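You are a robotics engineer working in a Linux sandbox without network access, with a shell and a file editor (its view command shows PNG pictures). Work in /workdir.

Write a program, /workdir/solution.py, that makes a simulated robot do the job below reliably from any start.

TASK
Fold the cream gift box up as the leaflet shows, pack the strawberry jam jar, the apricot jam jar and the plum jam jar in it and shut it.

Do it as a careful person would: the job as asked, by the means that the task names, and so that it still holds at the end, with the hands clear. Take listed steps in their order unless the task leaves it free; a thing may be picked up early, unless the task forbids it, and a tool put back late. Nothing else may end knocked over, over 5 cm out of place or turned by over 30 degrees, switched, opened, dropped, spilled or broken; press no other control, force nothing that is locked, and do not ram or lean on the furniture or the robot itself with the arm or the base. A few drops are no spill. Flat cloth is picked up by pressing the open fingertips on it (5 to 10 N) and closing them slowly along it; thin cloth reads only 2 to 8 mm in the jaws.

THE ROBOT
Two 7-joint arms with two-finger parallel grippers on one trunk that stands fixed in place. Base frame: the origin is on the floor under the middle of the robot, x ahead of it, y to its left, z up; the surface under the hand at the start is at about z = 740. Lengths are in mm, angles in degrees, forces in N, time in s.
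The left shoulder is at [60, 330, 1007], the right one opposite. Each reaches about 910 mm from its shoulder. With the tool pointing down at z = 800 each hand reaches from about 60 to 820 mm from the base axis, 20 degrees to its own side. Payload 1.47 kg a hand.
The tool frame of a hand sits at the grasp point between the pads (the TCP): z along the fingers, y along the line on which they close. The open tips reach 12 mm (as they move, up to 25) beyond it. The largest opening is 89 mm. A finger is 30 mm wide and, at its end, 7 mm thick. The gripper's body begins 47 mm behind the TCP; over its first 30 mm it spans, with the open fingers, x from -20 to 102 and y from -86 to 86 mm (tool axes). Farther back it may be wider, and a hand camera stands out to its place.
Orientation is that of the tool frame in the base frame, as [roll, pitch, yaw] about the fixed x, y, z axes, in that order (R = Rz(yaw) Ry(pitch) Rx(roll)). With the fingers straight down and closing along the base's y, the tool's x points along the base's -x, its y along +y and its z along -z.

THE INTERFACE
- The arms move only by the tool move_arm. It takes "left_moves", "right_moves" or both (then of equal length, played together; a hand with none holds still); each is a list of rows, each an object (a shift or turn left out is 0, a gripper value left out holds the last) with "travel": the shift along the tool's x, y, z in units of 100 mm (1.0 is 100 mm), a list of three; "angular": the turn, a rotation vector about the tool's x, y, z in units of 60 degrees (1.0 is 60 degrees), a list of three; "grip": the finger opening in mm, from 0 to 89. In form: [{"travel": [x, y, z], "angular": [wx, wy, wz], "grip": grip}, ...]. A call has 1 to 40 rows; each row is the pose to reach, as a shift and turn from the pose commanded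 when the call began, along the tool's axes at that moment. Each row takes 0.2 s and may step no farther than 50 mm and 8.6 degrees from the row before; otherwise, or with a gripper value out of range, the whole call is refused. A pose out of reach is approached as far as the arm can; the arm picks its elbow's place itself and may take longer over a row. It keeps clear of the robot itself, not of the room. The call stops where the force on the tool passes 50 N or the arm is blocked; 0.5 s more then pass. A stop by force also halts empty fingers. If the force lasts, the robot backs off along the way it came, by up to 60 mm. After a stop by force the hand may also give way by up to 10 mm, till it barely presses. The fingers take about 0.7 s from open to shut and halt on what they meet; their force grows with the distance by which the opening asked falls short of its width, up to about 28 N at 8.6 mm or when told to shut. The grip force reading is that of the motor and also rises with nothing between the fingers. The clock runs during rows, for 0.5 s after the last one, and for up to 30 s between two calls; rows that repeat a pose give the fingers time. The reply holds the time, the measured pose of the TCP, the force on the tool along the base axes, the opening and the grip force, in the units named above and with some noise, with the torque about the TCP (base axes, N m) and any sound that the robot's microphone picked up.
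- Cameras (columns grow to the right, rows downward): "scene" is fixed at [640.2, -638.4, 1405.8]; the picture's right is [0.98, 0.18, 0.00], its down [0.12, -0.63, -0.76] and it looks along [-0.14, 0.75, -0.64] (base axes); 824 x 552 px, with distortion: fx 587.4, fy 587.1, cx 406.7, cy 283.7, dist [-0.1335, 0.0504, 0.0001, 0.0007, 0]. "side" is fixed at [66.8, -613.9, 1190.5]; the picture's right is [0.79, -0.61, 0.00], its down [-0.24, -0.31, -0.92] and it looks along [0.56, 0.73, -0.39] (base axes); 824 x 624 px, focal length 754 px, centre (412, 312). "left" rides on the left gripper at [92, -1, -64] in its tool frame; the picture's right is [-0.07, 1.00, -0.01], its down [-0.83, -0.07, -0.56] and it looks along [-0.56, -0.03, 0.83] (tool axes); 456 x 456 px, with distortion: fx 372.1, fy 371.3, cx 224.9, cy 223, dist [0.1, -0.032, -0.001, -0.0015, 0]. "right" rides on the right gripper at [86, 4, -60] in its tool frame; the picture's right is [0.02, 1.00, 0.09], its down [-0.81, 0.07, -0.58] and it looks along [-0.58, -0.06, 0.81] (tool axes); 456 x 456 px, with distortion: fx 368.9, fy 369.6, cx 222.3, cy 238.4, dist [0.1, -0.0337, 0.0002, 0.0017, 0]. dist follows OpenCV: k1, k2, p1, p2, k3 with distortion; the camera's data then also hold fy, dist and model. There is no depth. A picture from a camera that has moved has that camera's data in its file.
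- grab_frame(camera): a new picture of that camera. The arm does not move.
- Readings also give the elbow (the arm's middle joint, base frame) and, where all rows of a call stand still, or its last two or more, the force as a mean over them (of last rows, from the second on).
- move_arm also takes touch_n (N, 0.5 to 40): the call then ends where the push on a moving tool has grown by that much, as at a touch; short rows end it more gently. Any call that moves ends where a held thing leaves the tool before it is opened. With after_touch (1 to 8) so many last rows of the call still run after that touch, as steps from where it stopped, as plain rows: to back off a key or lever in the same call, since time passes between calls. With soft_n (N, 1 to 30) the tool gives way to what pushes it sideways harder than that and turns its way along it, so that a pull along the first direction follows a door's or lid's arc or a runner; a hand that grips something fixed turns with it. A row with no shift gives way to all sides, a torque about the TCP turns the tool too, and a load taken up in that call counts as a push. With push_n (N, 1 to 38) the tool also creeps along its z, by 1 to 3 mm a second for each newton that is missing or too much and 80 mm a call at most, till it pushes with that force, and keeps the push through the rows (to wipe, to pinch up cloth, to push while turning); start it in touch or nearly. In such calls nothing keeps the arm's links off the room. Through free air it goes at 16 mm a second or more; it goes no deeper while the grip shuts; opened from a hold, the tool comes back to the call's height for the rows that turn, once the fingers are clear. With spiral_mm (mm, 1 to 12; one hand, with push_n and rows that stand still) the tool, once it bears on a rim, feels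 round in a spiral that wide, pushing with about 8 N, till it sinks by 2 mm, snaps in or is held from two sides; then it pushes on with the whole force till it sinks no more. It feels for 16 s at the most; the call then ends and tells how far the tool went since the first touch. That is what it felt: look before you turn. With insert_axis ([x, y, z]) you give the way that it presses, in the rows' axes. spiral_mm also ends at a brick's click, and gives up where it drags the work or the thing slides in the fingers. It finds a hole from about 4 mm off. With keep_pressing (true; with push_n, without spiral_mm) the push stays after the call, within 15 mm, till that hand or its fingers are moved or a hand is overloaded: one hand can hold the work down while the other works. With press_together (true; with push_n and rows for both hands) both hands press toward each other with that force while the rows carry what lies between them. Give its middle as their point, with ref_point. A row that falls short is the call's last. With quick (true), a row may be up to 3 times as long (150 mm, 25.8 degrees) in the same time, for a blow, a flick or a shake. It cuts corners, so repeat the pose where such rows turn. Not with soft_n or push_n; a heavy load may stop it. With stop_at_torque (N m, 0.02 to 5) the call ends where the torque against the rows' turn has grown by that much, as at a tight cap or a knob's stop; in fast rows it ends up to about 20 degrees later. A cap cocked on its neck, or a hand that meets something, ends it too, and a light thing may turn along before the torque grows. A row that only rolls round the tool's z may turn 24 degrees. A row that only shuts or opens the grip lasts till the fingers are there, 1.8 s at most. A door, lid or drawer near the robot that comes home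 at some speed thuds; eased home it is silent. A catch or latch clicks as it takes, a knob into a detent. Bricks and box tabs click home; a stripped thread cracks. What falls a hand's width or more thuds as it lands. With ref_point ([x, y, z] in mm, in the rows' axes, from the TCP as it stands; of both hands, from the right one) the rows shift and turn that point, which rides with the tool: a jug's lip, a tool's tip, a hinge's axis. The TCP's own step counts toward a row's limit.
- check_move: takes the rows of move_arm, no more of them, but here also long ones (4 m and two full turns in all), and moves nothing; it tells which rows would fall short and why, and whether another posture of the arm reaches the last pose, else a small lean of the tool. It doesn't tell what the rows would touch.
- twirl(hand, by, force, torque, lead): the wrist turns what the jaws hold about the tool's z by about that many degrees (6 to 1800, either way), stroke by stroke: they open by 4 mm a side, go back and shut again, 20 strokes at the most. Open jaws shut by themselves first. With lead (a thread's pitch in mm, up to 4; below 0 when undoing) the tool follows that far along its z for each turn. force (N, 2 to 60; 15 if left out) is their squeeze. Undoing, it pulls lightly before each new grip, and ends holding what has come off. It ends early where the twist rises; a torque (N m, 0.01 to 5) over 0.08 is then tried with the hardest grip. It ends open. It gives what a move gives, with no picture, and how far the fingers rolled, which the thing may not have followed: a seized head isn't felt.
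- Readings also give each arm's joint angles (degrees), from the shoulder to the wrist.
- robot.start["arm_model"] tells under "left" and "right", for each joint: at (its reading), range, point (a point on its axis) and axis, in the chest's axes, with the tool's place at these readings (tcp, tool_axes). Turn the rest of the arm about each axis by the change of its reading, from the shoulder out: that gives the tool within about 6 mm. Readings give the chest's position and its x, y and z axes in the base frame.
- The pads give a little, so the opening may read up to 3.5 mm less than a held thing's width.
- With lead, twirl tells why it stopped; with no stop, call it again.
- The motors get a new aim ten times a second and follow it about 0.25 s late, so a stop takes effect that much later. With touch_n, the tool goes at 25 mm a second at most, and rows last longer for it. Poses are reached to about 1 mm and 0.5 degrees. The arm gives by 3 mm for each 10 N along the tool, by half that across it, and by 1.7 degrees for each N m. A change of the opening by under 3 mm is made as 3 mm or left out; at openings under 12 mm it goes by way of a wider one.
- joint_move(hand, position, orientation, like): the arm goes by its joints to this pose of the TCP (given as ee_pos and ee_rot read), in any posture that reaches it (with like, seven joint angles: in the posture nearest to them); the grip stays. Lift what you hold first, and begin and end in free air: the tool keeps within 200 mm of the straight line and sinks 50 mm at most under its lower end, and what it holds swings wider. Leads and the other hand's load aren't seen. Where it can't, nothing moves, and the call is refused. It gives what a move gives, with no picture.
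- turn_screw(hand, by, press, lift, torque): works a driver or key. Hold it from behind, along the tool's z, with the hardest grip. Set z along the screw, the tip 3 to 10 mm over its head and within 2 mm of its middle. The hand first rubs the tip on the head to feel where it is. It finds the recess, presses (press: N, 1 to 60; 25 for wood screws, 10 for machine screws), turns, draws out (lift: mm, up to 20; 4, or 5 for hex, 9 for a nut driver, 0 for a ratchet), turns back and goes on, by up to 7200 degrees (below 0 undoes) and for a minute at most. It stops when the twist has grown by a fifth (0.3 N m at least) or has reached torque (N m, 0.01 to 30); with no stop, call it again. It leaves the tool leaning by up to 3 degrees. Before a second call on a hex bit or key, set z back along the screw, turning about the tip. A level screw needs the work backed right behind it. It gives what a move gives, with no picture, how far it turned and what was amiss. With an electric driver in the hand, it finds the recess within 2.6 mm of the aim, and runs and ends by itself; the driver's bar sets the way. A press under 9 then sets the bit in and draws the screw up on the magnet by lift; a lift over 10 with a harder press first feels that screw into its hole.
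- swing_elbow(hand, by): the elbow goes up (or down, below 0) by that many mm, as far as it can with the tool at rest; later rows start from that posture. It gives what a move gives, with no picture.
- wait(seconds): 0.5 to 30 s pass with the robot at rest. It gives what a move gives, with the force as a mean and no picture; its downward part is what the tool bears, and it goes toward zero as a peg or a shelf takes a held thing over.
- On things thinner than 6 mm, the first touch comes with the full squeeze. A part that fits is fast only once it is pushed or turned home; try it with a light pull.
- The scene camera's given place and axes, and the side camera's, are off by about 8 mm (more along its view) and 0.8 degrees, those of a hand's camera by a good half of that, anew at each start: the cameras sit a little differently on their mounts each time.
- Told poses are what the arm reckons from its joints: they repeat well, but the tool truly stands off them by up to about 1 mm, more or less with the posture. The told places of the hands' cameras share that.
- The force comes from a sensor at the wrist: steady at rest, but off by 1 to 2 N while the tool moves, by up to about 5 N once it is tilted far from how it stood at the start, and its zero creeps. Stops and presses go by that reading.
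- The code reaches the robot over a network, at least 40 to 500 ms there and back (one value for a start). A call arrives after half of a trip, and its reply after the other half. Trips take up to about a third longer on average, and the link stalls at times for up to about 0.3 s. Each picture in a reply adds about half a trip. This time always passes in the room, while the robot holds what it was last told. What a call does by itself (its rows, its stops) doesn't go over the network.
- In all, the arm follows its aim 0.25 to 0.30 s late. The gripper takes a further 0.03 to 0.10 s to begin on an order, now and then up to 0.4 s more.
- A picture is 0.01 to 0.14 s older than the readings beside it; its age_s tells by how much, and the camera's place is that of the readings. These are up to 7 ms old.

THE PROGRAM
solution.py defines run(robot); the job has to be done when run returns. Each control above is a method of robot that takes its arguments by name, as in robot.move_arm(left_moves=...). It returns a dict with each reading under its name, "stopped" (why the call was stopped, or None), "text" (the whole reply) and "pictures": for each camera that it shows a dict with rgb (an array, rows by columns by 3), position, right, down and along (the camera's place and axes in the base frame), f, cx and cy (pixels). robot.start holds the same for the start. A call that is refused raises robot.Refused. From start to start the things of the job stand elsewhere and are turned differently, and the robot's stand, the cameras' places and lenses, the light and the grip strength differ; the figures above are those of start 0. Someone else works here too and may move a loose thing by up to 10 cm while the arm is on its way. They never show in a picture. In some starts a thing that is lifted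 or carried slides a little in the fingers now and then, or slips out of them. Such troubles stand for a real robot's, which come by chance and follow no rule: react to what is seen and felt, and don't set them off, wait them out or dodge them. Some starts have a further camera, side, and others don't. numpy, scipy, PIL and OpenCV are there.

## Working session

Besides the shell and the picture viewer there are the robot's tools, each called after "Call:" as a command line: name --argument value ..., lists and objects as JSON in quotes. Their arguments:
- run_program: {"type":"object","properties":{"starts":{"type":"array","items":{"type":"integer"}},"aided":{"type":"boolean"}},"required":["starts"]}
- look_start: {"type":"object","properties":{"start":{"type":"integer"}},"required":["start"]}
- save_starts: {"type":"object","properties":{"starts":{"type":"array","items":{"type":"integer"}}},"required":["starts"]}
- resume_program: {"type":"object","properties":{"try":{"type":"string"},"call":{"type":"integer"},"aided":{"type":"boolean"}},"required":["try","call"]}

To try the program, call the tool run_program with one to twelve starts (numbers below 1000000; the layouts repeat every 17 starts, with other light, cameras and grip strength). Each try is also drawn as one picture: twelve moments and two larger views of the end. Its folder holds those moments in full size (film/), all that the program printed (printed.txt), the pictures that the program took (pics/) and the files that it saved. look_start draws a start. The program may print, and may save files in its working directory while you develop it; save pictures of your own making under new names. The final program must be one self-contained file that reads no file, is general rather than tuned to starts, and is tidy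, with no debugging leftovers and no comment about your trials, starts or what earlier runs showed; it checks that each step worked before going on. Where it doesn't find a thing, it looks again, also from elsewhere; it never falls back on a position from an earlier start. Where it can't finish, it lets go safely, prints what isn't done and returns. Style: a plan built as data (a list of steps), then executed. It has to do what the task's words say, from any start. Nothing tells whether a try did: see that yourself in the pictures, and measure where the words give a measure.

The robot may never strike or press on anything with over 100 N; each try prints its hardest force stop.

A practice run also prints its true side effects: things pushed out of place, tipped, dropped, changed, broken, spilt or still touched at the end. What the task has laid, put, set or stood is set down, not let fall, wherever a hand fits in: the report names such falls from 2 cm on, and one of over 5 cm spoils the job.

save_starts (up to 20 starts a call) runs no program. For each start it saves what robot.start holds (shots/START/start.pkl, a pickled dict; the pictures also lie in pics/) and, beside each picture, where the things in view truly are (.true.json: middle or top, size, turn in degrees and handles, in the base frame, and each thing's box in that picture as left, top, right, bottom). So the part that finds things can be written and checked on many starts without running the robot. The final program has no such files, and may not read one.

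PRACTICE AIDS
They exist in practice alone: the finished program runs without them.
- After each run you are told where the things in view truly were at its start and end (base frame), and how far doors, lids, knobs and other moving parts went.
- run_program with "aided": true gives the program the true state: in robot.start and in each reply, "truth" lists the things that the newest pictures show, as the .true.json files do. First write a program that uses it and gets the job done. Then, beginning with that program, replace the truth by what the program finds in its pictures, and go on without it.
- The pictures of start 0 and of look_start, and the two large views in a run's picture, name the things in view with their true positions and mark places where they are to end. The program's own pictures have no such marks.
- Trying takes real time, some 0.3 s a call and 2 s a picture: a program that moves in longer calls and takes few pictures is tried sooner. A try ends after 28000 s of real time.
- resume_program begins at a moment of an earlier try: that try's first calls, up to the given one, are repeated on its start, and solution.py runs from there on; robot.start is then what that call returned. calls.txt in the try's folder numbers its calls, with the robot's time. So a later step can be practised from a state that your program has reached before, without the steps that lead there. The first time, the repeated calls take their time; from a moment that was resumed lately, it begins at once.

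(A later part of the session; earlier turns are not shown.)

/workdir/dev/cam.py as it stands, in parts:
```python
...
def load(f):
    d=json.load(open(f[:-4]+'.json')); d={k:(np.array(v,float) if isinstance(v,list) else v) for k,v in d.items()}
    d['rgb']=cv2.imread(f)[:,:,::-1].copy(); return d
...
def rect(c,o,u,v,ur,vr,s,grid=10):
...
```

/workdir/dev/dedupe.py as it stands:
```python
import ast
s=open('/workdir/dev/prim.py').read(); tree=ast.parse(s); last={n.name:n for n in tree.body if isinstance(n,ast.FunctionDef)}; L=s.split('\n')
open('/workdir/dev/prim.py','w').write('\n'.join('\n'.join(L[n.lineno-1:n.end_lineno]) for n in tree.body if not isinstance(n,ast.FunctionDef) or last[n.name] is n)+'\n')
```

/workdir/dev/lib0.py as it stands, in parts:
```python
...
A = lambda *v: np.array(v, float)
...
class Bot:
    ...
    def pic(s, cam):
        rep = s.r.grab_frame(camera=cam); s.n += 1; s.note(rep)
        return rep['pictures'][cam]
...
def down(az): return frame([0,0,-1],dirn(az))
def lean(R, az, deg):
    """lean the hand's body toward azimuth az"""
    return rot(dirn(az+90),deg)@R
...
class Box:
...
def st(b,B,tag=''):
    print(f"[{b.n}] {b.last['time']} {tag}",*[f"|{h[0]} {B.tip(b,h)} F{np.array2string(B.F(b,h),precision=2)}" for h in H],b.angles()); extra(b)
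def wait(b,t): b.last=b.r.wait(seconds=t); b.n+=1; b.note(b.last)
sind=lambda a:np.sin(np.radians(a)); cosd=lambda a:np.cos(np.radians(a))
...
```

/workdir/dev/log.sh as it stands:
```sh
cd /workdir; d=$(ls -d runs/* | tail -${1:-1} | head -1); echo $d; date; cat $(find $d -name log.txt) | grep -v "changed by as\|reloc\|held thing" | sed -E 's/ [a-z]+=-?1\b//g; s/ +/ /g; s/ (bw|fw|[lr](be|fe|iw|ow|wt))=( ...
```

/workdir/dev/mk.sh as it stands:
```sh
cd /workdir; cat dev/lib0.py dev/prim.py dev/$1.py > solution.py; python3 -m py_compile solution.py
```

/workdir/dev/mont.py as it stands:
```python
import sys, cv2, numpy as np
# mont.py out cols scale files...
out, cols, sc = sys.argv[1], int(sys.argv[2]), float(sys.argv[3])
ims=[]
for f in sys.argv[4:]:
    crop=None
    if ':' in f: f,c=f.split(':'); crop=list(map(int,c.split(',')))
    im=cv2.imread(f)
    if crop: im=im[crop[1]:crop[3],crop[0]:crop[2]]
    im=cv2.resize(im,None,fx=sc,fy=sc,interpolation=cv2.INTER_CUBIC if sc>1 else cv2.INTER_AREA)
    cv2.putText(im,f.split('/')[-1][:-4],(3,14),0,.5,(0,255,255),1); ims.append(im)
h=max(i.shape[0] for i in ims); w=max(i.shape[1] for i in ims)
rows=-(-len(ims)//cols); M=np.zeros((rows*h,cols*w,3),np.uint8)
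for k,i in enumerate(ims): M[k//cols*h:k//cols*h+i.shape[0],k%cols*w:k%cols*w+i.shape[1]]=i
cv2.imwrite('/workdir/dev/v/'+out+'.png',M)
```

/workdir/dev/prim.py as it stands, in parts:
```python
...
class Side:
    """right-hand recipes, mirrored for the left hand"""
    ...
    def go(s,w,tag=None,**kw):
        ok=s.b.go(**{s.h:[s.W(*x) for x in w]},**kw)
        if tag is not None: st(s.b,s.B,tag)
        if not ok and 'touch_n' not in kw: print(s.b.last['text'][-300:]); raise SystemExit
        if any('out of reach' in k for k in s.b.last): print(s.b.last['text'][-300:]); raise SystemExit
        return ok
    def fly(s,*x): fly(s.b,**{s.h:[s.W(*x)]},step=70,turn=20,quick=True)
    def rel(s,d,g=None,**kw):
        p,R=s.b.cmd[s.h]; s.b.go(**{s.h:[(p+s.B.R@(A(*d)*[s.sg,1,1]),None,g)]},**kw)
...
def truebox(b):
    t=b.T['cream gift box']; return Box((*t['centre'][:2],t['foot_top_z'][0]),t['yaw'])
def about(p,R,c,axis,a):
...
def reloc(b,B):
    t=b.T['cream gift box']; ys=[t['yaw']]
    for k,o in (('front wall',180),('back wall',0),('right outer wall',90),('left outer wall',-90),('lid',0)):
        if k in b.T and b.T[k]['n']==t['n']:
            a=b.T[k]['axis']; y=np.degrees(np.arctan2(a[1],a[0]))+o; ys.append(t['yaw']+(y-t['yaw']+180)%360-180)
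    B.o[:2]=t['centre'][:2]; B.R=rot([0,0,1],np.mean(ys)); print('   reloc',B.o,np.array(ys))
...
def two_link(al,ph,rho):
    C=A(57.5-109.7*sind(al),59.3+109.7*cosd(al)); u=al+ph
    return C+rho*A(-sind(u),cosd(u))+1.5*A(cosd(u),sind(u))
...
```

Call:
resume_program --try "runs/041_start0" --call 196 --aided true

```text
start 0: the program ran to its end; ended at 455 s after 11 calls; force stops 0; side effects: none; picture: runs/042_start0/film.png
truly, at the start (base frame, mm): cream gift box middle [449.0, -71.0, 742.0], turned -92.0 degrees; strawberry jam jar middle [682.0, 112.0, 760.0], turned -90.0 degrees; cream gift box inside top [453.0, -71.0, 743.0], turned -92.0 degrees; apricot jam jar middle [536.0, 233.0, 760.0], turned -123.0 degrees; plum jam jar middle [613.0, 230.0, 760.0], turned 74.0 degrees; cream gift box right outer wall middle [444.0, -194.0, 742.0], turned to -0.0 degrees (shut 90.0, open 0.0); cream gift box right wall top middle [443.0, -226.0, 742.0], turned to 0.0 degrees (shut 90.0, open 0.0); cream gift box right front ear middle [360.0, -183.0, 742.0], turned to -0.0 degrees (shut 90.0, open 0.0); cream gift box right back ear middle [528.0, -189.0, 742.0], turned to 0.0 degrees (shut 90.0, open 0.0); cream gift box front wall middle [364.0, -68.0, 742.0], turned to 0.0 degrees (shut 90.0, open 0.0); cream gift box back wall middle [534.0, -75.0, 742.0], turned to -0.0 degrees (shut 90.0, open 0.0); cream gift box right inner wall middle [441.0, -258.0, 742.0], turned to 0.0 degrees (shut 90.0, open 0.0); cream gift box right lid wing middle [615.0, -181.0, 742.0], turned to 0.0 degrees (shut 90.0, open 0.0); cream gift box lid middle [618.0, -78.0, 742.0], turned to -0.0 degrees (shut 90.0, open 0.0); cream gift box left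 outer wall middle [454.0, 51.0, 742.0], turned to -0.0 degrees (shut 90.0, open 0.0); cream gift box left front ear middle [369.0, 47.0, 742.0], turned to -0.0 degrees (shut 90.0, open 0.0)
truly, at the end (base frame, mm): cream gift box middle [454.0, -71.0, 742.0], turned -92.0 degrees; strawberry jam jar middle [480.0, -72.0, 763.0], turned -117.0 degrees; cream gift box inside top [458.0, -71.0, 743.0], turned -92.0 degrees; apricot jam jar middle [570.0, 297.0, 760.0], turned -141.0 degrees; plum jam jar middle [440.0, -38.0, 763.0], turned 32.0 degrees; cream gift box tuck flap middle [488.0, -72.0, 927.0], turned to 44.3 degrees (shut 90.0, open 0.0); cream gift box left lid wing middle [490.0, 10.0, 855.0], turned to 91.4 degrees (shut 90.0, open 0.0); cream gift box left wall top middle [458.0, 20.0, 800.0], turned to 85.5 degrees (shut 90.0, open 0.0); cream gift box lid middle [508.0, -73.0, 855.0], turned to 1.4 degrees (shut 90.0, open 0.0); cream gift box left outer wall middle [458.0, 23.0, 771.0], turned to 89.5 degrees (shut 90.0, open 0.0); cream gift box left inner wall middle [458.0, 16.0, 772.0], turned to 93.7 degrees (shut 90.0, open 0.0); cream gift box back wall middle [510.0, -73.0, 771.0], turned to 90.6 degrees (shut 90.0, open 0.0); cream gift box right lid wing middle [484.0, -154.0, 855.0], turned to 90.6 degrees (shut 90.0, open 0.0); cream gift box left front ear middle [426.0, 21.0, 770.0], turned to 89.5 degrees (shut 90.0, open 0.0); cream gift box right wall top middle [451.0, -161.0, 800.0], turned to 88.6 degrees (shut 90.0, open 0.0); cream gift box front wall middle [398.0, -68.0, 770.0], turned to 89.4 degrees (shut 90.0, open 0.0)
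truly, parts that move: cream gift box right outer wall turns from 90 (shut) to 0 (open) degrees: -0 at the start, -0 to 89.5 on the way, 89.5 at the end; cream gift box right wall top turns from 90 (shut) to 0 (open) degrees: 0 at the start, 0 to 88.6 on the way, 88.6 at the end; cream gift box right front ear turns from 90 (shut) to 0 (open) degrees: -0 at the start, -0 to 89.5 on the way, 89.5 at the end; cream gift box right back ear turns from 90 (shut) to 0 (open) degrees: 0 at the start, 0 to 0 on the way, 0 at the end; cream gift box front wall turns from 90 (shut) to 0 (open) degrees: 0 at the start, 0 to 89.4 on the way, 89.4 at the end; cream gift box back wall turns from 90 (shut) to 0 (open) degrees: -0 at the start, -0 to 90.6 on the way, 90.6 at the end; cream gift box right inner wall turns from 90 (shut) to 0 (open) degrees: 0 at the start, 0 to 0 on the way, 0 at the end; cream gift box right lid wing turns from 90 (shut) to 0 (open) degrees: 0 at the start, -1.5 to 171.1 on the way, 90.6 at the end
```

```bash
cd /workdir; dev/log.sh
```

```text
runs/042_start0
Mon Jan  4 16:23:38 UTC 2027
[1] 433.4 wings done |l [-197.3 39.9 113.1] F[ 2.73 -0.59 1.8 ] |r [202.1 39.7 113.1] F[ 0.02 -0.4 0. ] llw=92 rlw=91 @454,-71,742/-92/0
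[5] 441.9 touch |l [-196.9 39.8 113.1] F[ 2.71 -0.3 1.8 ] |r [ 1.5 62.5 221.3] F[ 0.02 -0.5 0.4 ] llw=91 rlw=91 @454,-71,742/-92/0
[6] 445.6 45 |l [-196.9 39.7 113.2] F[ 2.71 -0.3 1.9 ] |r [ -0.1 4.1 204.6] F[ 2.6 -2.6 8. ] llw=91 l=8 rlw=91 tf=38 @454,-71,742/-92/0
[7] 448.1 88 |l [-196.9 39.8 113.1] F[ 2.72 -0.4 1.9 ] |r [ -0.7 -16.7 161.6] F[-0.66 -1.13 4. ] llw=91 l=10 rlw=91 tf=90 @454,-71,742/-92/0
[9] 450.5 rel |l [-197. 39.9 113. ] F[ 2.61 -0.3 1.8 ] |r [ -0. 3.7 229. ] F[-0.28 -0.51 0. ] llw=91 rlw=91 tf=44 @454,-71,742/-92/0
 ?? route left [ 15.6 69.8 0. 29.7 26.7 113.1 44.7] 7.079717802547165
 resync left 2.5994375927391893
idth: 0.0
right_grasp_force: 21.9
right_joint angles: [111.9, 1.1, -79.3, 112.2, 1.1, 67.8, -125.9]
right_elbow: [102.1, -296.9, 1300.0]
left joints allow a turn about the tool's z of: [230.0, -130.0]
chest position: [0.1, -0.1, 1007.0]
chest axes: [[1.0, 0.0, 0.0], [0.0, 1.0, 0.0], [0.0, 0.0, 1.0]]
207 454.7 s move_arm
```

```bash
cd /workdir; cat >> dev/prim.py <<'E'
def backstop(S,x=55):
    R=lean(down(42),42,50)
    S.fly((150,95,90),R,0)
    S.go([((x+20,95,45),R,0),((x,85,37),R,0)])
    S.go([((x,71,37),R,0)],step=3,tag='backstop')
def close_lid(S,x=0,cam=180):
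    def V(al,ph,clear=0,rho=32,a=34):
        f=two_link(al,ph,rho); k=two_link(al,0,-a)+clear*A(cosd(al),sind(al)); d=k-f
        lam=np.degrees(np.arctan2(d[1],d[0])); g=np.linalg.norm(d)
        if lam<-18: lam,g=-18,52
        return ((x,f[0],f[1]),lean(down(cam),-90,lam),g,(0,g/2*(-1 if cam else 1),0))
    p,R,g,o=V(0,46,rho=29)
    S.fly((x,p[1],230),R,g,o)
    S.go([V(0,48,rho=29),V(8,60,rho=30),V(18,72,rho=31),V(32,84)],step=10,tag='32/84')
    for al,ph,c in ((42,94,-1),(52,104,-1),(58,111,-1),(64,113,-1),(71,110,-1)):
        S.go([V(al,ph,c)],step=5,hold=1,tag=f'{al}/{ph}')
    K=lambda al,lam,g:((x,*two_link(al,0,-34)),lean(down(cam),-90,lam),g,(0,g/2*(1 if cam else -1),0))
    for a in ((74,20,48),(80,6,48),(86,-5,48),(91,-8,48)): S.go([K(*a)],step=4,hold=1,tag=a)
    S.rel((0,0,40),step=10,hold=3); st(S.b,S.B,'let go')
E
python3 dev/dedupe.py; cat > dev/e6.py <<'E'
def run(robot):
    b = Bot(robot); B=Box((449,-71.3,740),-92.3); R=Side(b,B,1); L=Side(b,B,-1)
    b.pic('scene'); reloc(b,B); st(b,B,'kinked')
    close_lid(R); R.rel((150,0,50)); b.pic('scene');  b.pic('side'); wait(b,10); st(b,B,'end')
E
sh dev/mk.sh e6
```

```text
(no output)
```

Call:
resume_program --try "runs/042_start0" --call 205 --aided true

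```text
start 0: the program ran to its end; ended at 489 s after 17 calls; force stops 0; side effects: none; picture: runs/043_start0/film.png
truly, at the start (base frame, mm): cream gift box middle [449.0, -71.0, 742.0], turned -92.0 degrees; strawberry jam jar middle [682.0, 112.0, 760.0], turned -90.0 degrees; cream gift box inside top [453.0, -71.0, 743.0], turned -92.0 degrees; apricot jam jar middle [536.0, 233.0, 760.0], turned -123.0 degrees; plum jam jar middle [613.0, 230.0, 760.0], turned 74.0 degrees; cream gift box right outer wall middle [444.0, -194.0, 742.0], turned to -0.0 degrees (shut 90.0, open 0.0); cream gift box right wall top middle [443.0, -226.0, 742.0], turned to 0.0 degrees (shut 90.0, open 0.0); cream gift box right front ear middle [360.0, -183.0, 742.0], turned to -0.0 degrees (shut 90.0, open 0.0); cream gift box right back ear middle [528.0, -189.0, 742.0], turned to 0.0 degrees (shut 90.0, open 0.0); cream gift box front wall middle [364.0, -68.0, 742.0], turned to 0.0 degrees (shut 90.0, open 0.0); cream gift box back wall middle [534.0, -75.0, 742.0], turned to -0.0 degrees (shut 90.0, open 0.0); cream gift box right inner wall middle [441.0, -258.0, 742.0], turned to 0.0 degrees (shut 90.0, open 0.0); cream gift box right lid wing middle [615.0, -181.0, 742.0], turned to 0.0 degrees (shut 90.0, open 0.0); cream gift box lid middle [618.0, -78.0, 742.0], turned to -0.0 degrees (shut 90.0, open 0.0); cream gift box left outer wall middle [454.0, 51.0, 742.0], turned to -0.0 degrees (shut 90.0, open 0.0); cream gift box left front ear middle [369.0, 47.0, 742.0], turned to -0.0 degrees (shut 90.0, open 0.0)
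truly, at the end (base frame, mm): cream gift box middle [480.0, -71.0, 742.0], turned -92.0 degrees; strawberry jam jar middle [503.0, -73.0, 763.0], turned -117.0 degrees; cream gift box inside top [484.0, -71.0, 743.0], turned -92.0 degrees; apricot jam jar middle [570.0, 297.0, 760.0], turned -141.0 degrees; plum jam jar middle [462.0, -36.0, 763.0], turned 32.0 degrees; cream gift box right lid wing middle [475.0, -153.0, 816.0], turned to 90.6 degrees (shut 90.0, open 0.0); cream gift box left wall top middle [483.0, 19.0, 800.0], turned to 85.5 degrees (shut 90.0, open 0.0); cream gift box left lid wing middle [481.0, 10.0, 816.0], turned to 91.3 degrees (shut 90.0, open 0.0); cream gift box right wall top middle [477.0, -161.0, 800.0], turned to 88.6 degrees (shut 90.0, open 0.0); cream gift box left outer wall middle [483.0, 22.0, 771.0], turned to 89.5 degrees (shut 90.0, open 0.0); cream gift box tuck flap middle [422.0, -69.0, 867.0], turned to 35.5 degrees (shut 90.0, open 0.0); cream gift box left inner wall middle [483.0, 15.0, 772.0], turned to 93.7 degrees (shut 90.0, open 0.0); cream gift box right front ear middle [445.0, -160.0, 769.0], turned to 89.5 degrees (shut 90.0, open 0.0); cream gift box right outer wall middle [476.0, -165.0, 771.0], turned to 89.5 degrees (shut 90.0, open 0.0); cream gift box lid middle [491.0, -72.0, 833.0], turned to 51.5 degrees (shut 90.0, open 0.0); cream gift box front wall middle [423.0, -69.0, 770.0], turned to 89.7 degrees (shut 90.0, open 0.0)
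truly, parts that move: cream gift box right outer wall turns from 90 (shut) to 0 (open) degrees: -0 at the start, -0 to 89.5 on the way, 89.5 at the end; cream gift box right wall top turns from 90 (shut) to 0 (open) degrees: 0 at the start, 0 to 88.6 on the way, 88.6 at the end; cream gift box right front ear turns from 90 (shut) to 0 (open) degrees: -0 at the start, -0 to 89.5 on the way, 89.5 at the end; cream gift box right back ear turns from 90 (shut) to 0 (open) degrees: 0 at the start, 0 to 0 on the way, 0 at the end; cream gift box front wall turns from 90 (shut) to 0 (open) degrees: 0 at the start, 0 to 89.7 on the way, 89.7 at the end; cream gift box back wall turns from 90 (shut) to 0 (open) degrees: -0 at the start, -0 to 91.3 on the way, 91.3 at the end; cream gift box right inner wall turns from 90 (shut) to 0 (open) degrees: 0 at the start, 0 to 0 on the way, 0 at the end; cream gift box right lid wing turns from 90 (shut) to 0 (open) degrees: 0 at the start, 0 to 90.7 on the way, 90.6 at the end
```

```bash
cd /workdir; dev/log.sh
```

```text
runs/043_start0
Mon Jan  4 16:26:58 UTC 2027
[1] 450.5 kinked |l [-197.1 39.8 113. ] F[ 2.61 -0.3 1.8 ] |r [ 0.2 3.7 229.2] F[-0.28 -0.51 0. ] llw=91 rlw=91 tf=44 @454,-71,742/-92/0
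[3] 457.5 32/84 |l [-197. 39.7 113.1] F[ 2.62 -0.5 1.7 ] |r [ -0.1 -6.7 132.9] F[ 1.57 -1.74 3.8 ] llw=91 l=34 rlw=91 tf=76 @454,-71,742/-92/0
[4] 459.6 42/94 |l [-197. 39.6 113.1] F[ 2.72 -0.39 1.7 ] |r [ -0.7 -17. 118.4] F[ 0.78 -1.97 2.8 ] llw=91 l=47 rlw=91 tf=74 @460,-70,742/-92/0
[5] 461.4 52/104 |l [-197. 39.7 113. ] F[ 2.62 -0.4 1.8 ] |r [ -0.7 -23. 103.1] F[-0.03 -1.8 2. ] llw=91 l=60 rlw=91 tf=65 @470,-71,742/-92/0
[6] 463.0 58/111 |l [-197.1 39.7 113. ] F[ 2.72 -0.49 1.9 ] |r [ -1.5 -24.5 93.6] F[-0.55 -1.22 1.5 ] llw=91 l=67 rlw=91 tf=60 @477,-71,742/-92/0
[7] 464.7 64/113 |l [-197. 39.7 113. ] F[ 2.62 -0.5 2. ] |r [ -0.7 -27. 84.5] F[ 0.05 -1.4 1.5 ] llw=91 l=72 rlw=91 tf=58 @478,-71,742/-92/0
[8] 466.3 71/110 |l [-197. 39.7 113.1] F[ 2.62 -0.5 1.9 ] |r [ -0.8 -30.8 73.6] F[-0.36 -1.01 1.2 ] llw=91 l=77 rlw=91 tf=55 @480,-71,742/-92/0
[9] 467.8 (74, 20, 48) |l [-197. 39.8 113.1] F[ 2.62 -0.5 1.9 ] |r [ -1.1 -36.7 73.9] F[-0.44 1.08 1.2 ] llw=91 l=76 rlw=91 tf=44 @480,-71,742/-92/0
[10] 469.2 (80, 6, 48) |l [-197. 39.8 113.1] F[ 2.61 -0.3 1.8 ] |r [ -0.9 -39.9 71.9] F[0.46 0.92 1.5 ] llw=91 l=81 rlw=91 tf=44 @480,-71,742/-92/0
[11] 471.5 (86, -5, 48) |l [-197. 39.7 113. ] F[ 2.71 -0.29 1.8 ] |r [ -1.3 -41.3 68.4] F[-0.06 -0.9 3. ] llw=91 l=86 rlw=91 tf=43 @480,-71,742/-92/0
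[12] 472.9 (91, -8, 48) |l [-197. 39.7 113.1] F[ 2.72 -0.39 1.8 ] |r [ -1.4 -38.4 66.9] F[0.62 2.03 7.3 ] llw=91 l=86 rlw=91 tf=36 @480,-71,742/-92/0
[13] 475.2 let go |l [-197. 39.7 113.1] F[ 2.62 -0.41 1.78] |r [ -0.7 -41.2 102.6] F[-0.21 -0.04 0.68] llw=91 l=67 rlw=91 tf=36 @480,-71,742/-92/0
[17] 488.7 end |l [-197. 39.8 113. ] F[ 2.69 -0.45 1.74] |r [149.1 -42.1 151.8] F[-0.02 -0.26 0.02] llw=91 l=52 rlw=91 tf=36 @480,-71,742/-92/0
222 488.7 s wait
```

```bash
cd /workdir; cat > dev/e6.py <<'E'
def run(robot):
    b = Bot(robot); B=Box((449,-71.3,740),-92.3); R=Side(b,B,1); L=Side(b,B,-1)
    b.pic('scene'); reloc(b,B); st(b,B,'kinked')
    R.fly((0,0,235),down(0),50)
    backstop(L,45); b.pic('scene')
    close_lid(R,-35,0); R.rel((150,0,50)); b.pic('scene');  b.pic('side'); wait(b,10); st(b,B,'end')
E
sh dev/mk.sh e6
```

```text
(no output)
```

Call:
resume_program --try "runs/042_start0" --call 205 --aided true

```text
start 0: the program ran to its end; ended at 498 s after 22 calls; force stops 0; side effects: none; picture: runs/044_start0/film.png
truly, at the start (base frame, mm): cream gift box middle [449.0, -71.0, 742.0], turned -92.0 degrees; strawberry jam jar middle [682.0, 112.0, 760.0], turned -90.0 degrees; cream gift box inside top [453.0, -71.0, 743.0], turned -92.0 degrees; apricot jam jar middle [536.0, 233.0, 760.0], turned -123.0 degrees; plum jam jar middle [613.0, 230.0, 760.0], turned 74.0 degrees; cream gift box right outer wall middle [444.0, -194.0, 742.0], turned to -0.0 degrees (shut 90.0, open 0.0); cream gift box right wall top middle [443.0, -226.0, 742.0], turned to 0.0 degrees (shut 90.0, open 0.0); cream gift box right front ear middle [360.0, -183.0, 742.0], turned to -0.0 degrees (shut 90.0, open 0.0); cream gift box right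 back ear middle [528.0, -189.0, 742.0], turned to 0.0 degrees (shut 90.0, open 0.0); cream gift box front wall middle [364.0, -68.0, 742.0], turned to 0.0 degrees (shut 90.0, open 0.0); cream gift box back wall middle [534.0, -75.0, 742.0], turned to -0.0 degrees (shut 90.0, open 0.0); cream gift box right inner wall middle [441.0, -258.0, 742.0], turned to 0.0 degrees (shut 90.0, open 0.0); cream gift box right lid wing middle [615.0, -181.0, 742.0], turned to 0.0 degrees (shut 90.0, open 0.0); cream gift box lid middle [618.0, -78.0, 742.0], turned to -0.0 degrees (shut 90.0, open 0.0); cream gift box left outer wall middle [454.0, 51.0, 742.0], turned to -0.0 degrees (shut 90.0, open 0.0); cream gift box left front ear middle [369.0, 47.0, 742.0], turned to -0.0 degrees (shut 90.0, open 0.0)
truly, at the end (base frame, mm): cream gift box middle [456.0, -71.0, 742.0], turned -92.0 degrees; strawberry jam jar middle [483.0, -73.0, 763.0], turned -117.0 degrees; cream gift box inside top [460.0, -71.0, 743.0], turned -92.0 degrees; apricot jam jar middle [570.0, 297.0, 760.0], turned -141.0 degrees; plum jam jar middle [442.0, -37.0, 763.0], turned 32.0 degrees; cream gift box back wall middle [512.0, -73.0, 771.0], turned to 91.3 degrees (shut 90.0, open 0.0); cream gift box left wall top middle [459.0, 19.0, 800.0], turned to 85.5 degrees (shut 90.0, open 0.0); cream gift box left inner wall middle [459.0, 15.0, 772.0], turned to 93.8 degrees (shut 90.0, open 0.0); cream gift box left lid wing middle [457.0, 10.0, 818.0], turned to 91.3 degrees (shut 90.0, open 0.0); cream gift box left outer wall middle [459.0, 22.0, 771.0], turned to 89.5 degrees (shut 90.0, open 0.0); cream gift box lid middle [468.0, -72.0, 834.0], turned to 50.1 degrees (shut 90.0, open 0.0);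 cream gift box right lid wing middle [451.0, -153.0, 818.0], turned to 90.6 degrees (shut 90.0, open 0.0); cream gift box right wall top middle [453.0, -161.0, 800.0], turned to 88.6 degrees (shut 90.0, open 0.0); cream gift box tuck flap middle [400.0, -69.0, 864.0], turned to 46.6 degrees (shut 90.0, open 0.0); cream gift box front wall middle [400.0, -69.0, 770.0], turned to 90.7 degrees (shut 90.0, open 0.0); cream gift box right outer wall middle [453.0, -165.0, 771.0], turned to 89.5 degrees (shut 90.0, open 0.0)
truly, parts that move: cream gift box right outer wall turns from 90 (shut) to 0 (open) degrees: -0 at the start, -0 to 89.5 on the way, 89.5 at the end; cream gift box right wall top turns from 90 (shut) to 0 (open) degrees: 0 at the start, 0 to 88.6 on the way, 88.6 at the end; cream gift box right front ear turns from 90 (shut) to 0 (open) degrees: -0 at the start, -0 to 89.5 on the way, 89.5 at the end; cream gift box right back ear turns from 90 (shut) to 0 (open) degrees: 0 at the start, 0 to 0 on the way, 0 at the end; cream gift box front wall turns from 90 (shut) to 0 (open) degrees: 0 at the start, 0 to 91.3 on the way, 90.7 at the end; cream gift box back wall turns from 90 (shut) to 0 (open) degrees: -0 at the start, -0 to 91.3 on the way, 91.3 at the end; cream gift box right inner wall turns from 90 (shut) to 0 (open) degrees: 0 at the start, 0 to 90.7 on the way, 90.7 at the end; cream gift box right lid wing turns from 90 (shut) to 0 (open) degrees: 0 at the start, 0 to 90.6 on the way, 90.6 at the end
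```

```bash
cd /workdir; dev/log.sh
```

```text
runs/044_start0
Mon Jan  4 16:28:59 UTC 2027
[1] 450.5 kinked |l [-197.1 39.9 113. ] F[ 2.61 -0.3 1.8 ] |r [ 0.2 3.7 229.2] F[-0.28 -0.51 0. ] llw=91 rlw=91 tf=44 @454,-71,742/-92/0
[5] 461.2 backstop |l [-44.6 71.1 37.1] F[ 1.68 -1.94 1.3 ] |r [ -0.4 0.7 235.7] F[ 0.11 -0.3 -0.3 ] llw=91 rlw=91 tf=44 @454,-71,742/-92/0
[8] 467.1 32/84 |l [-44.6 70.8 36.9] F[ 1.48 -2.14 1.4 ] |r [-35.5 -6.2 133.4] F[-0.06 -1. 3.2 ] llw=91 l=34 rlw=91 tf=75 @454,-71,742/-92/0
[9] 469.2 42/94 |l [-44.7 71.2 37.1] F[ 1.64 -0.94 1.7 ] |r [-36.4 -17.7 118.2] F[-0.47 -3.42 3.8 ] llw=91 l=46 rlw=91 tf=80 @457,-70,742/-93/0
[10] 471.6 52/104 |l [-45. 71.7 37.2] F[1.86 1.07 1.6 ] |r [-35.9 -24.9 102. ] F[ 0.49 -4.88 3.5 ] llw=91 l=57 rlw=91 tf=90 @459,-71,742/-93/0
[11] 473.2 58/111 |l [-45.3 72.1 37.2] F[1.54 1.46 1.6 ] |r [-36.4 -27.4 92.6] F[-0.28 -5.62 2.8 ] llw=91 l=63 rlw=91 tf=96 @459,-71,742/-93/0
[12] 474.9 64/113 |l [-45.5 72.8 37.4] F[1.71 2.37 1.2 ] |r [-36.4 -30.2 84.4] F[ 0.56 -6.68 4.2 ] llw=91 l=68 rlw=91 tf=94 @460,-70,742/-93/0
[13] 476.6 71/110 |l [-45.8 73.3 37.4] F[1.47 3.26 1.1 ] |r [-36.4 -33.5 73.9] F[-0.57 -6.03 2.5 ] llw=91 l=75 rlw=91 tf=89 @461,-70,742/-92/0
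[14] 478.0 (74, 20, 48) |l [-44.8 71. 37.1] F[ 1.02 -0.46 1.4 ] |r [-35.4 -38. 73.5] F[ 0.41 -2.89 1.1 ] llw=91 l=76 rlw=91 tf=70 @458,-71,742/-92/0
[15] 479.5 (80, 6, 48) |l [-44.4 70.7 36.9] F[ 1.57 -1.84 1.2 ] |r [-36.3 -39.6 72.8] F[-0.73 0.87 1.8 ] llw=91 l=77 rlw=91 tf=53 @457,-71,742/-92/0
[16] 480.9 (86, -5, 48) |l [-44.5 70.8 37.1] F[ 1.58 -2.04 1.4 ] |r [-36.4 -41.2 69.2] F[ 0.32 -0.39 2. ] llw=91 l=84 rlw=91 tf=53 @457,-71,742/-92/0
[17] 482.4 (91, -8, 48) |l [-44.6 70.9 37.1] F[ 1.57 -1.84 1.3 ] |r [-36.4 -39.4 66.9] F[1.44 1.66 6.7 ] llw=91 l=86 rlw=91 tf=47 @457,-71,742/-92/0
[18] 484.6 let go |l [-44.6 70.8 37. ] F[ 1.61 -1.91 1.32] |r [-35.9 -42.1 103.2] F[ 0.36 -0.01 0.51] llw=91 l=61 rlw=91 tf=47 @456,-71,742/-92/0
[22] 497.9 end |l [-44.7 70.8 37. ] F[ 1.6 -2.13 1.36] |r [114.1 -41.8 153.2] F[-0.03 -0.21 0.13] llw=91 l=50 rlw=91 tf=47 @456,-71,742/-92/0
227 497.9 s wait
```

```bash
cd /workdir; sed -i 's/S.go(\[((x,71,37),R,0)\]/S.go([((x,64,37),R,0)]/; s/(52,104,-1),(58,111,-1),(64,113,-1),(71,110,-1))/(52,106,-1),(58,115,-1),(64,118,-1),(70,115,-1),(74,106,0))/; s/((74,20,48),(80,6,48)/((76,20,48),(80,6,48)/' dev/prim.py; sh dev/mk.sh e6
```

```text
(no output)
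```

Call:
resume_program --try "runs/042_start0" --call 205 --aided true

```text
start 0: the program ran to its end; ended at 500 s after 23 calls; force stops 0; side effects: none; picture: runs/045_start0/film.png
truly, at the start (base frame, mm): cream gift box middle [449.0, -71.0, 742.0], turned -92.0 degrees; strawberry jam jar middle [682.0, 112.0, 760.0], turned -90.0 degrees; cream gift box inside top [453.0, -71.0, 743.0], turned -92.0 degrees; apricot jam jar middle [536.0, 233.0, 760.0], turned -123.0 degrees; plum jam jar middle [613.0, 230.0, 760.0], turned 74.0 degrees; cream gift box right outer wall middle [444.0, -194.0, 742.0], turned to -0.0 degrees (shut 90.0, open 0.0); cream gift box right wall top middle [443.0, -226.0, 742.0], turned to 0.0 degrees (shut 90.0, open 0.0); cream gift box right front ear middle [360.0, -183.0, 742.0], turned to -0.0 degrees (shut 90.0, open 0.0); cream gift box right back ear middle [528.0, -189.0, 742.0], turned to 0.0 degrees (shut 90.0, open 0.0); cream gift box front wall middle [364.0, -68.0, 742.0], turned to 0.0 degrees (shut 90.0, open 0.0); cream gift box back wall middle [534.0, -75.0, 742.0], turned to -0.0 degrees (shut 90.0, open 0.0); cream gift box right inner wall middle [441.0, -258.0, 742.0], turned to 0.0 degrees (shut 90.0, open 0.0); cream gift box right lid wing middle [615.0, -181.0, 742.0], turned to 0.0 degrees (shut 90.0, open 0.0); cream gift box lid middle [618.0, -78.0, 742.0], turned to -0.0 degrees (shut 90.0, open 0.0); cream gift box left outer wall middle [454.0, 51.0, 742.0], turned to -0.0 degrees (shut 90.0, open 0.0); cream gift box left front ear middle [369.0, 47.0, 742.0], turned to -0.0 degrees (shut 90.0, open 0.0)
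truly, at the end (base frame, mm): cream gift box middle [447.0, -70.0, 742.0], turned -92.0 degrees; apricot jam jar middle [570.0, 297.0, 760.0], turned -141.0 degrees; plum jam jar middle [436.0, -37.0, 763.0], turned 33.0 degrees; cream gift box back wall middle [503.0, -72.0, 771.0], turned to 90.9 degrees (shut 90.0, open 0.0); cream gift box left lid wing middle [451.0, 11.0, 777.0], turned to 91.3 degrees (shut 90.0, open 0.0); cream gift box left wall top middle [451.0, 20.0, 800.0], turned to 85.5 degrees (shut 90.0, open 0.0); cream gift box left inner wall middle [451.0, 16.0, 772.0], turned to 93.8 degrees (shut 90.0, open 0.0); cream gift box left outer wall middle [451.0, 23.0, 771.0], turned to 89.5 degrees (shut 90.0, open 0.0); cream gift box lid middle [448.0, -70.0, 798.0], turned to 90.3 degrees (shut 90.0, open 0.0); cream gift box right wall top middle [444.0, -160.0, 800.0], turned to 88.6 degrees (shut 90.0, open 0.0); cream gift box right lid wing middle [445.0, -152.0, 777.0], turned to 90.6 degrees (shut 90.0, open 0.0); cream gift box tuck flap middle [394.0, -68.0, 772.0], turned to 89.3 degrees (shut 90.0, open 0.0); cream gift box right outer wall middle [444.0, -164.0, 771.0], turned to 89.5 degrees (shut 90.0, open 0.0); cream gift box front wall middle [391.0, -68.0, 770.0], turned to 89.2 degrees (shut 90.0, open 0.0); mixer handle middle [375.0, -390.0, 756.0], turned 42.0 degrees; new cartridge middle [516.0, -448.0, 779.0], turned -57.0 degrees
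truly, parts that move: cream gift box right outer wall turns from 90 (shut) to 0 (open) degrees: -0 at the start, -0 to 89.5 on the way, 89.5 at the end; cream gift box right wall top turns from 90 (shut) to 0 (open) degrees: 0 at the start, 0 to 88.6 on the way, 88.6 at the end; cream gift box right front ear turns from 90 (shut) to 0 (open) degrees: -0 at the start, -0 to 89.5 on the way, 89.5 at the end; cream gift box right back ear turns from 90 (shut) to 0 (open) degrees: 0 at the start, 0 to 0 on the way, 0 at the end; cream gift box front wall turns from 90 (shut) to 0 (open) degrees: 0 at the start, 0 to 89.4 on the way, 89.2 at the end; cream gift box back wall turns from 90 (shut) to 0 (open) degrees: -0 at the start, -0 to 91.3 on the way, 90.9 at the end; cream gift box right inner wall turns from 90 (shut) to 0 (open) degrees: 0 at the start, 0 to 90.7 on the way, 90.7 at the end; cream gift box right lid wing turns from 90 (shut) to 0 (open) degrees: 0 at the start, 0 to 90.6 on the way, 90.6 at the end
```

```bash
cd /workdir; dev/log.sh
```

```text
runs/045_start0
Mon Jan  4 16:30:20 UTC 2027
[1] 450.5 kinked |l [-197.1 39.9 113. ] F[ 2.61 -0.3 1.8 ] |r [ 0.2 3.7 229.2] F[-0.28 -0.51 0. ] llw=91 rlw=91 tf=44 @454,-71,742/-92/0
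[5] 461.8 backstop |l [-44.7 63.9 37.3] F[ 1.67 -1.74 1.3 ] |r [ -0.4 0.7 235.7] F[ 0.01 -0.3 0.1 ] llw=91 rlw=91 tf=44 @451,-71,742/-91/0
[8] 467.6 32/84 |l [-44.8 64.2 37.3] F[ 1.67 -1.74 1.4 ] |r [-35.3 -6.2 133.6] F[ 1.47 -1.84 4. ] llw=91 l=34 rlw=91 tf=79 @451,-70,742/-92/0
[9] 469.6 42/94 |l [-45. 64.4 37.4] F[ 1.31 -0.35 1.8 ] |r [-36.5 -18.2 118.6] F[-0.02 -4.5 4.4 ] llw=91 l=45 rlw=91 tf=90 @451,-70,742/-92/0
[10] 471.5 52/106 |l [-45.5 65.1 37.5] F[1.47 0.86 1.6 ] |r [-36.6 -24.6 102.7] F[-0.1 -5.11 3.5 ] llw=91 l=56 rlw=91 tf=105 @452,-70,742/-92/0
[11] 473.8 58/115 |l [-45.6 65.9 37.8] F[1.81 2.37 1.2 ] |r [-36.5 -26.7 92.9] F[ 0.41 -5.49 2.8 ] llw=91 l=62 rlw=91 tf=115 @454,-70,742/-92/0
[12] 475.4 64/118 |l [-45.8 66. 37.7] F[1.7 2.57 1.3 ] |r [-36.6 -29.2 84.1] F[-0.46 -6.12 2.7 ] llw=91 l=68 rlw=91 tf=117 @454,-70,742/-92/0
[13] 477.1 70/115 |l [-45.8 66.1 37.8] F[1.81 2.47 1.2 ] |r [-36.6 -31.1 74.9] F[-0.5 -5.02 2.4 ] llw=91 l=73 rlw=91 tf=116 @454,-70,742/-92/0
[14] 478.5 74/106 |l [-45.6 65.4 37.9] F[1.45 1.26 1.8 ] |r [-36.4 -32.9 70.8] F[-0.09 -2.91 3.5 ] llw=91 l=75 rlw=91 tf=112 @453,-70,742/-92/0
[15] 480.0 (76, 20, 48) |l [-45.2 63.9 37.2] F[ 1.78 -2.13 1.3 ] |r [-36.4 -38. 71.4] F[-0.08 -0.4 0. ] llw=91 l=73 rlw=91 tf=100 @448,-71,742/-92/0
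[16] 481.4 (80, 6, 48) |l [-45.2 63.9 37.4] F[ 1.69 -2.24 1.3 ] |r [-35.8 -39.9 72.5] F[ 1.23 -0.65 2.9 ] llw=91 l=77 rlw=91 tf=99 @448,-70,742/-92/0
[17] 482.9 (86, -5, 48) |l [-45.2 63.9 37.4] F[ 1.58 -2.14 1.4 ] |r [-36.2 -41.3 68.8] F[-0.09 -0.3 1.7 ] llw=91 l=84 rlw=91 tf=95 @447,-70,742/-92/0
[18] 484.3 (91, -8, 48) |l [-45.2 63.9 37.4] F[ 1.58 -2.04 1.3 ] |r [-36.4 -41.9 63.9] F[0.09 0.3 1.9 ] llw=91 l=90 rlw=91 tf=89 @447,-70,742/-92/0
[19] 486.6 let go |l [-45.2 63.9 37.4] F[ 1.65 -2.14 1.37] |r [-35.4 -41.7 103.6] F[ 0.01 -0.41 0.16] llw=91 l=90 rlw=91 tf=89 @447,-70,742/-92/0
[23] 500.0 end |l [-44.7 63.8 37.3] F[ 1.58 -2.01 1.21] |r [114.4 -42. 152.8] F[-0.14 -0.13 0.08] llw=91 l=90 rlw=91 tf=89 @447,-70,742/-92/0
228 500.0 s wait
```

```bash
cd /workdir; ls shots/1 shots/1/pics; python3 dev/mont.py a 4 .55 $(for i in 1 2 3 7 8 9 10 12 13 14 15 16; do ls shots/$i/pics/*scene.png; done)
```

```text
shots/1:
pics
start.pkl

shots/1/pics:
000_left.json
000_left.png
000_left.true.json
000_right.json
000_right.png
000_right.true.json
000_scene.json
000_scene.png
000_scene.true.json
000_side.json
000_side.png
000_side.true.json
```

View /workdir/dev/v/a.png

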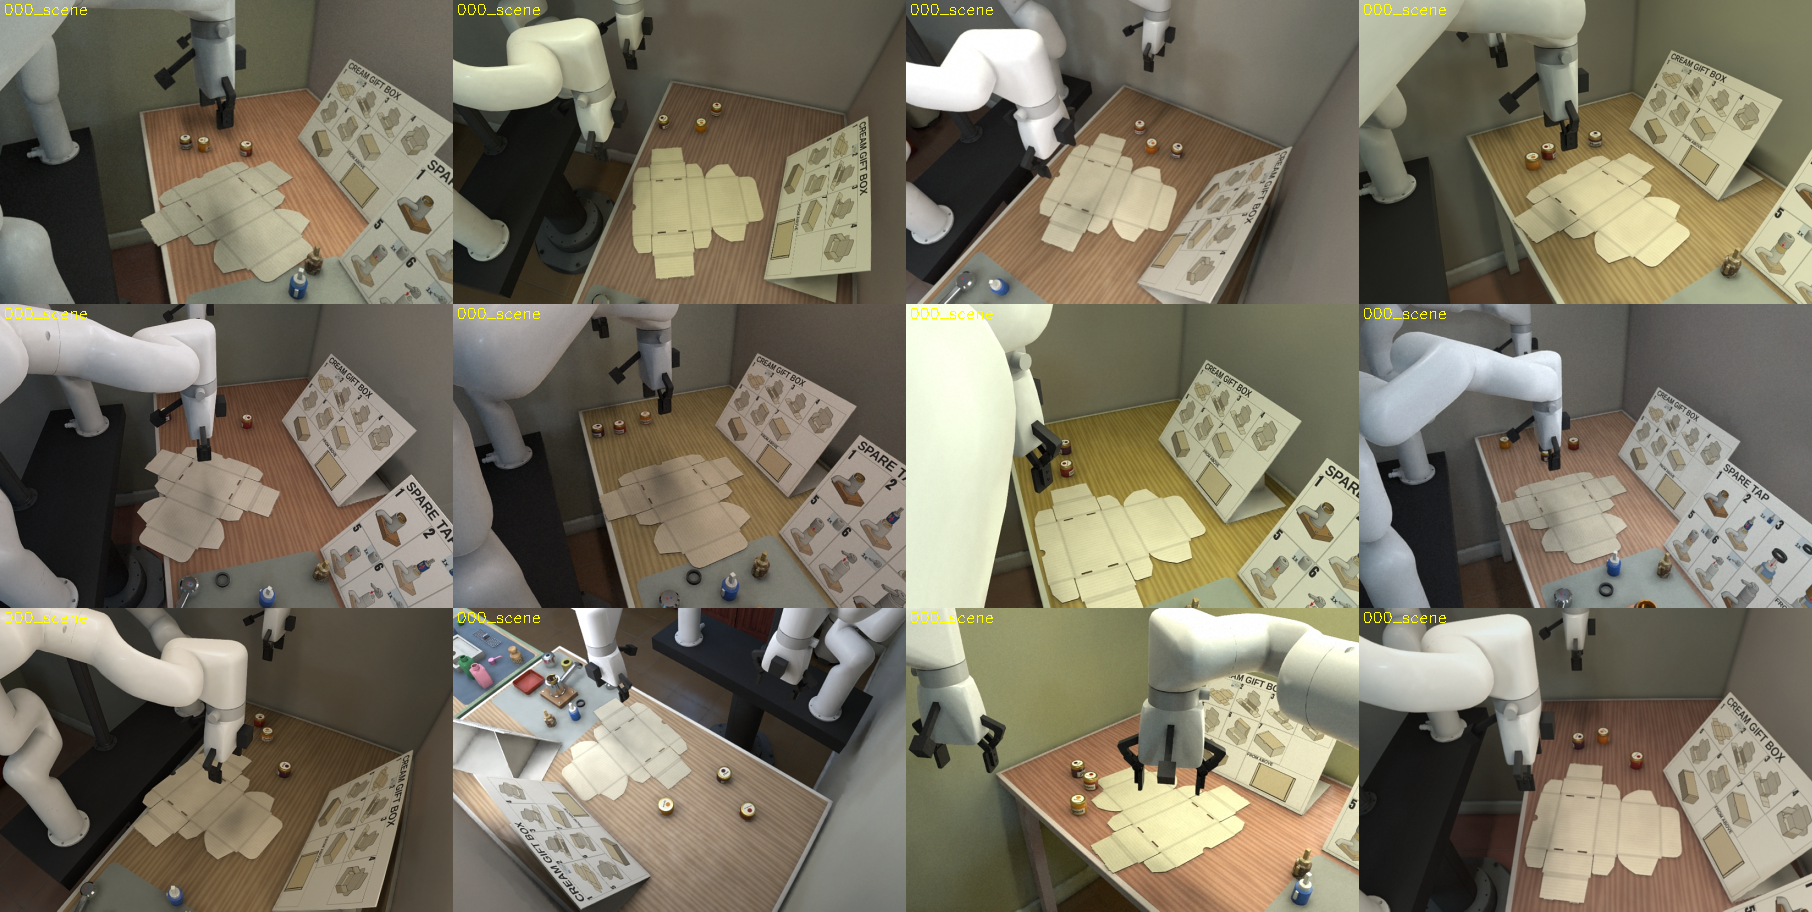

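```bash
cd /workdir; cat > /tmp/t.py <<'E'
import sys,json,glob; sys.path.insert(0,'/workdir/dev')
from cam import *
ims=[]
for i in range(17):
    c=load(f'shots/{i}/pics/000_scene.png'); T={}
    for f in glob.glob(f'shots/{i}/pics/*.true.json'):
        d=json.load(open(f)); d=d['things'] if isinstance(d,dict) else d
        for t in d: T[t['name']]=t
    z=T['cream gift box']['foot_top_z'][0]; s=.3
    im=rect(c,np.array([0,0,z]),np.array([0,-1,0]),np.array([1,0,0]),(-550,700),(100,1100),s,0)
    P=lambda x,y:(int((550-y)*s),int((1100-x)*s))
    for y in (330,-330): cv2.circle(im,P(60,y),int(700*s),(0,255,255),1)
    cv2.drawMarker(im,P(460,0),(0,0,255),0,10)
    for n,t in T.items():
        if 'gift' not in n and 'centre' in t: cv2.circle(im,P(*t['centre'][:2]),4,(255,0,255),1)
    cv2.putText(im,str(i),(5,20),0,.7,(0,255,0),2); ims.append(im)
ims+=[ims[0]*0]*3
cv2.imwrite('dev/v/a.png',np.vstack([np.hstack(ims[k*5:k*5+5]) for k in range(4)]))
E
python3 /tmp/t.py
```

```text
(no output)
```

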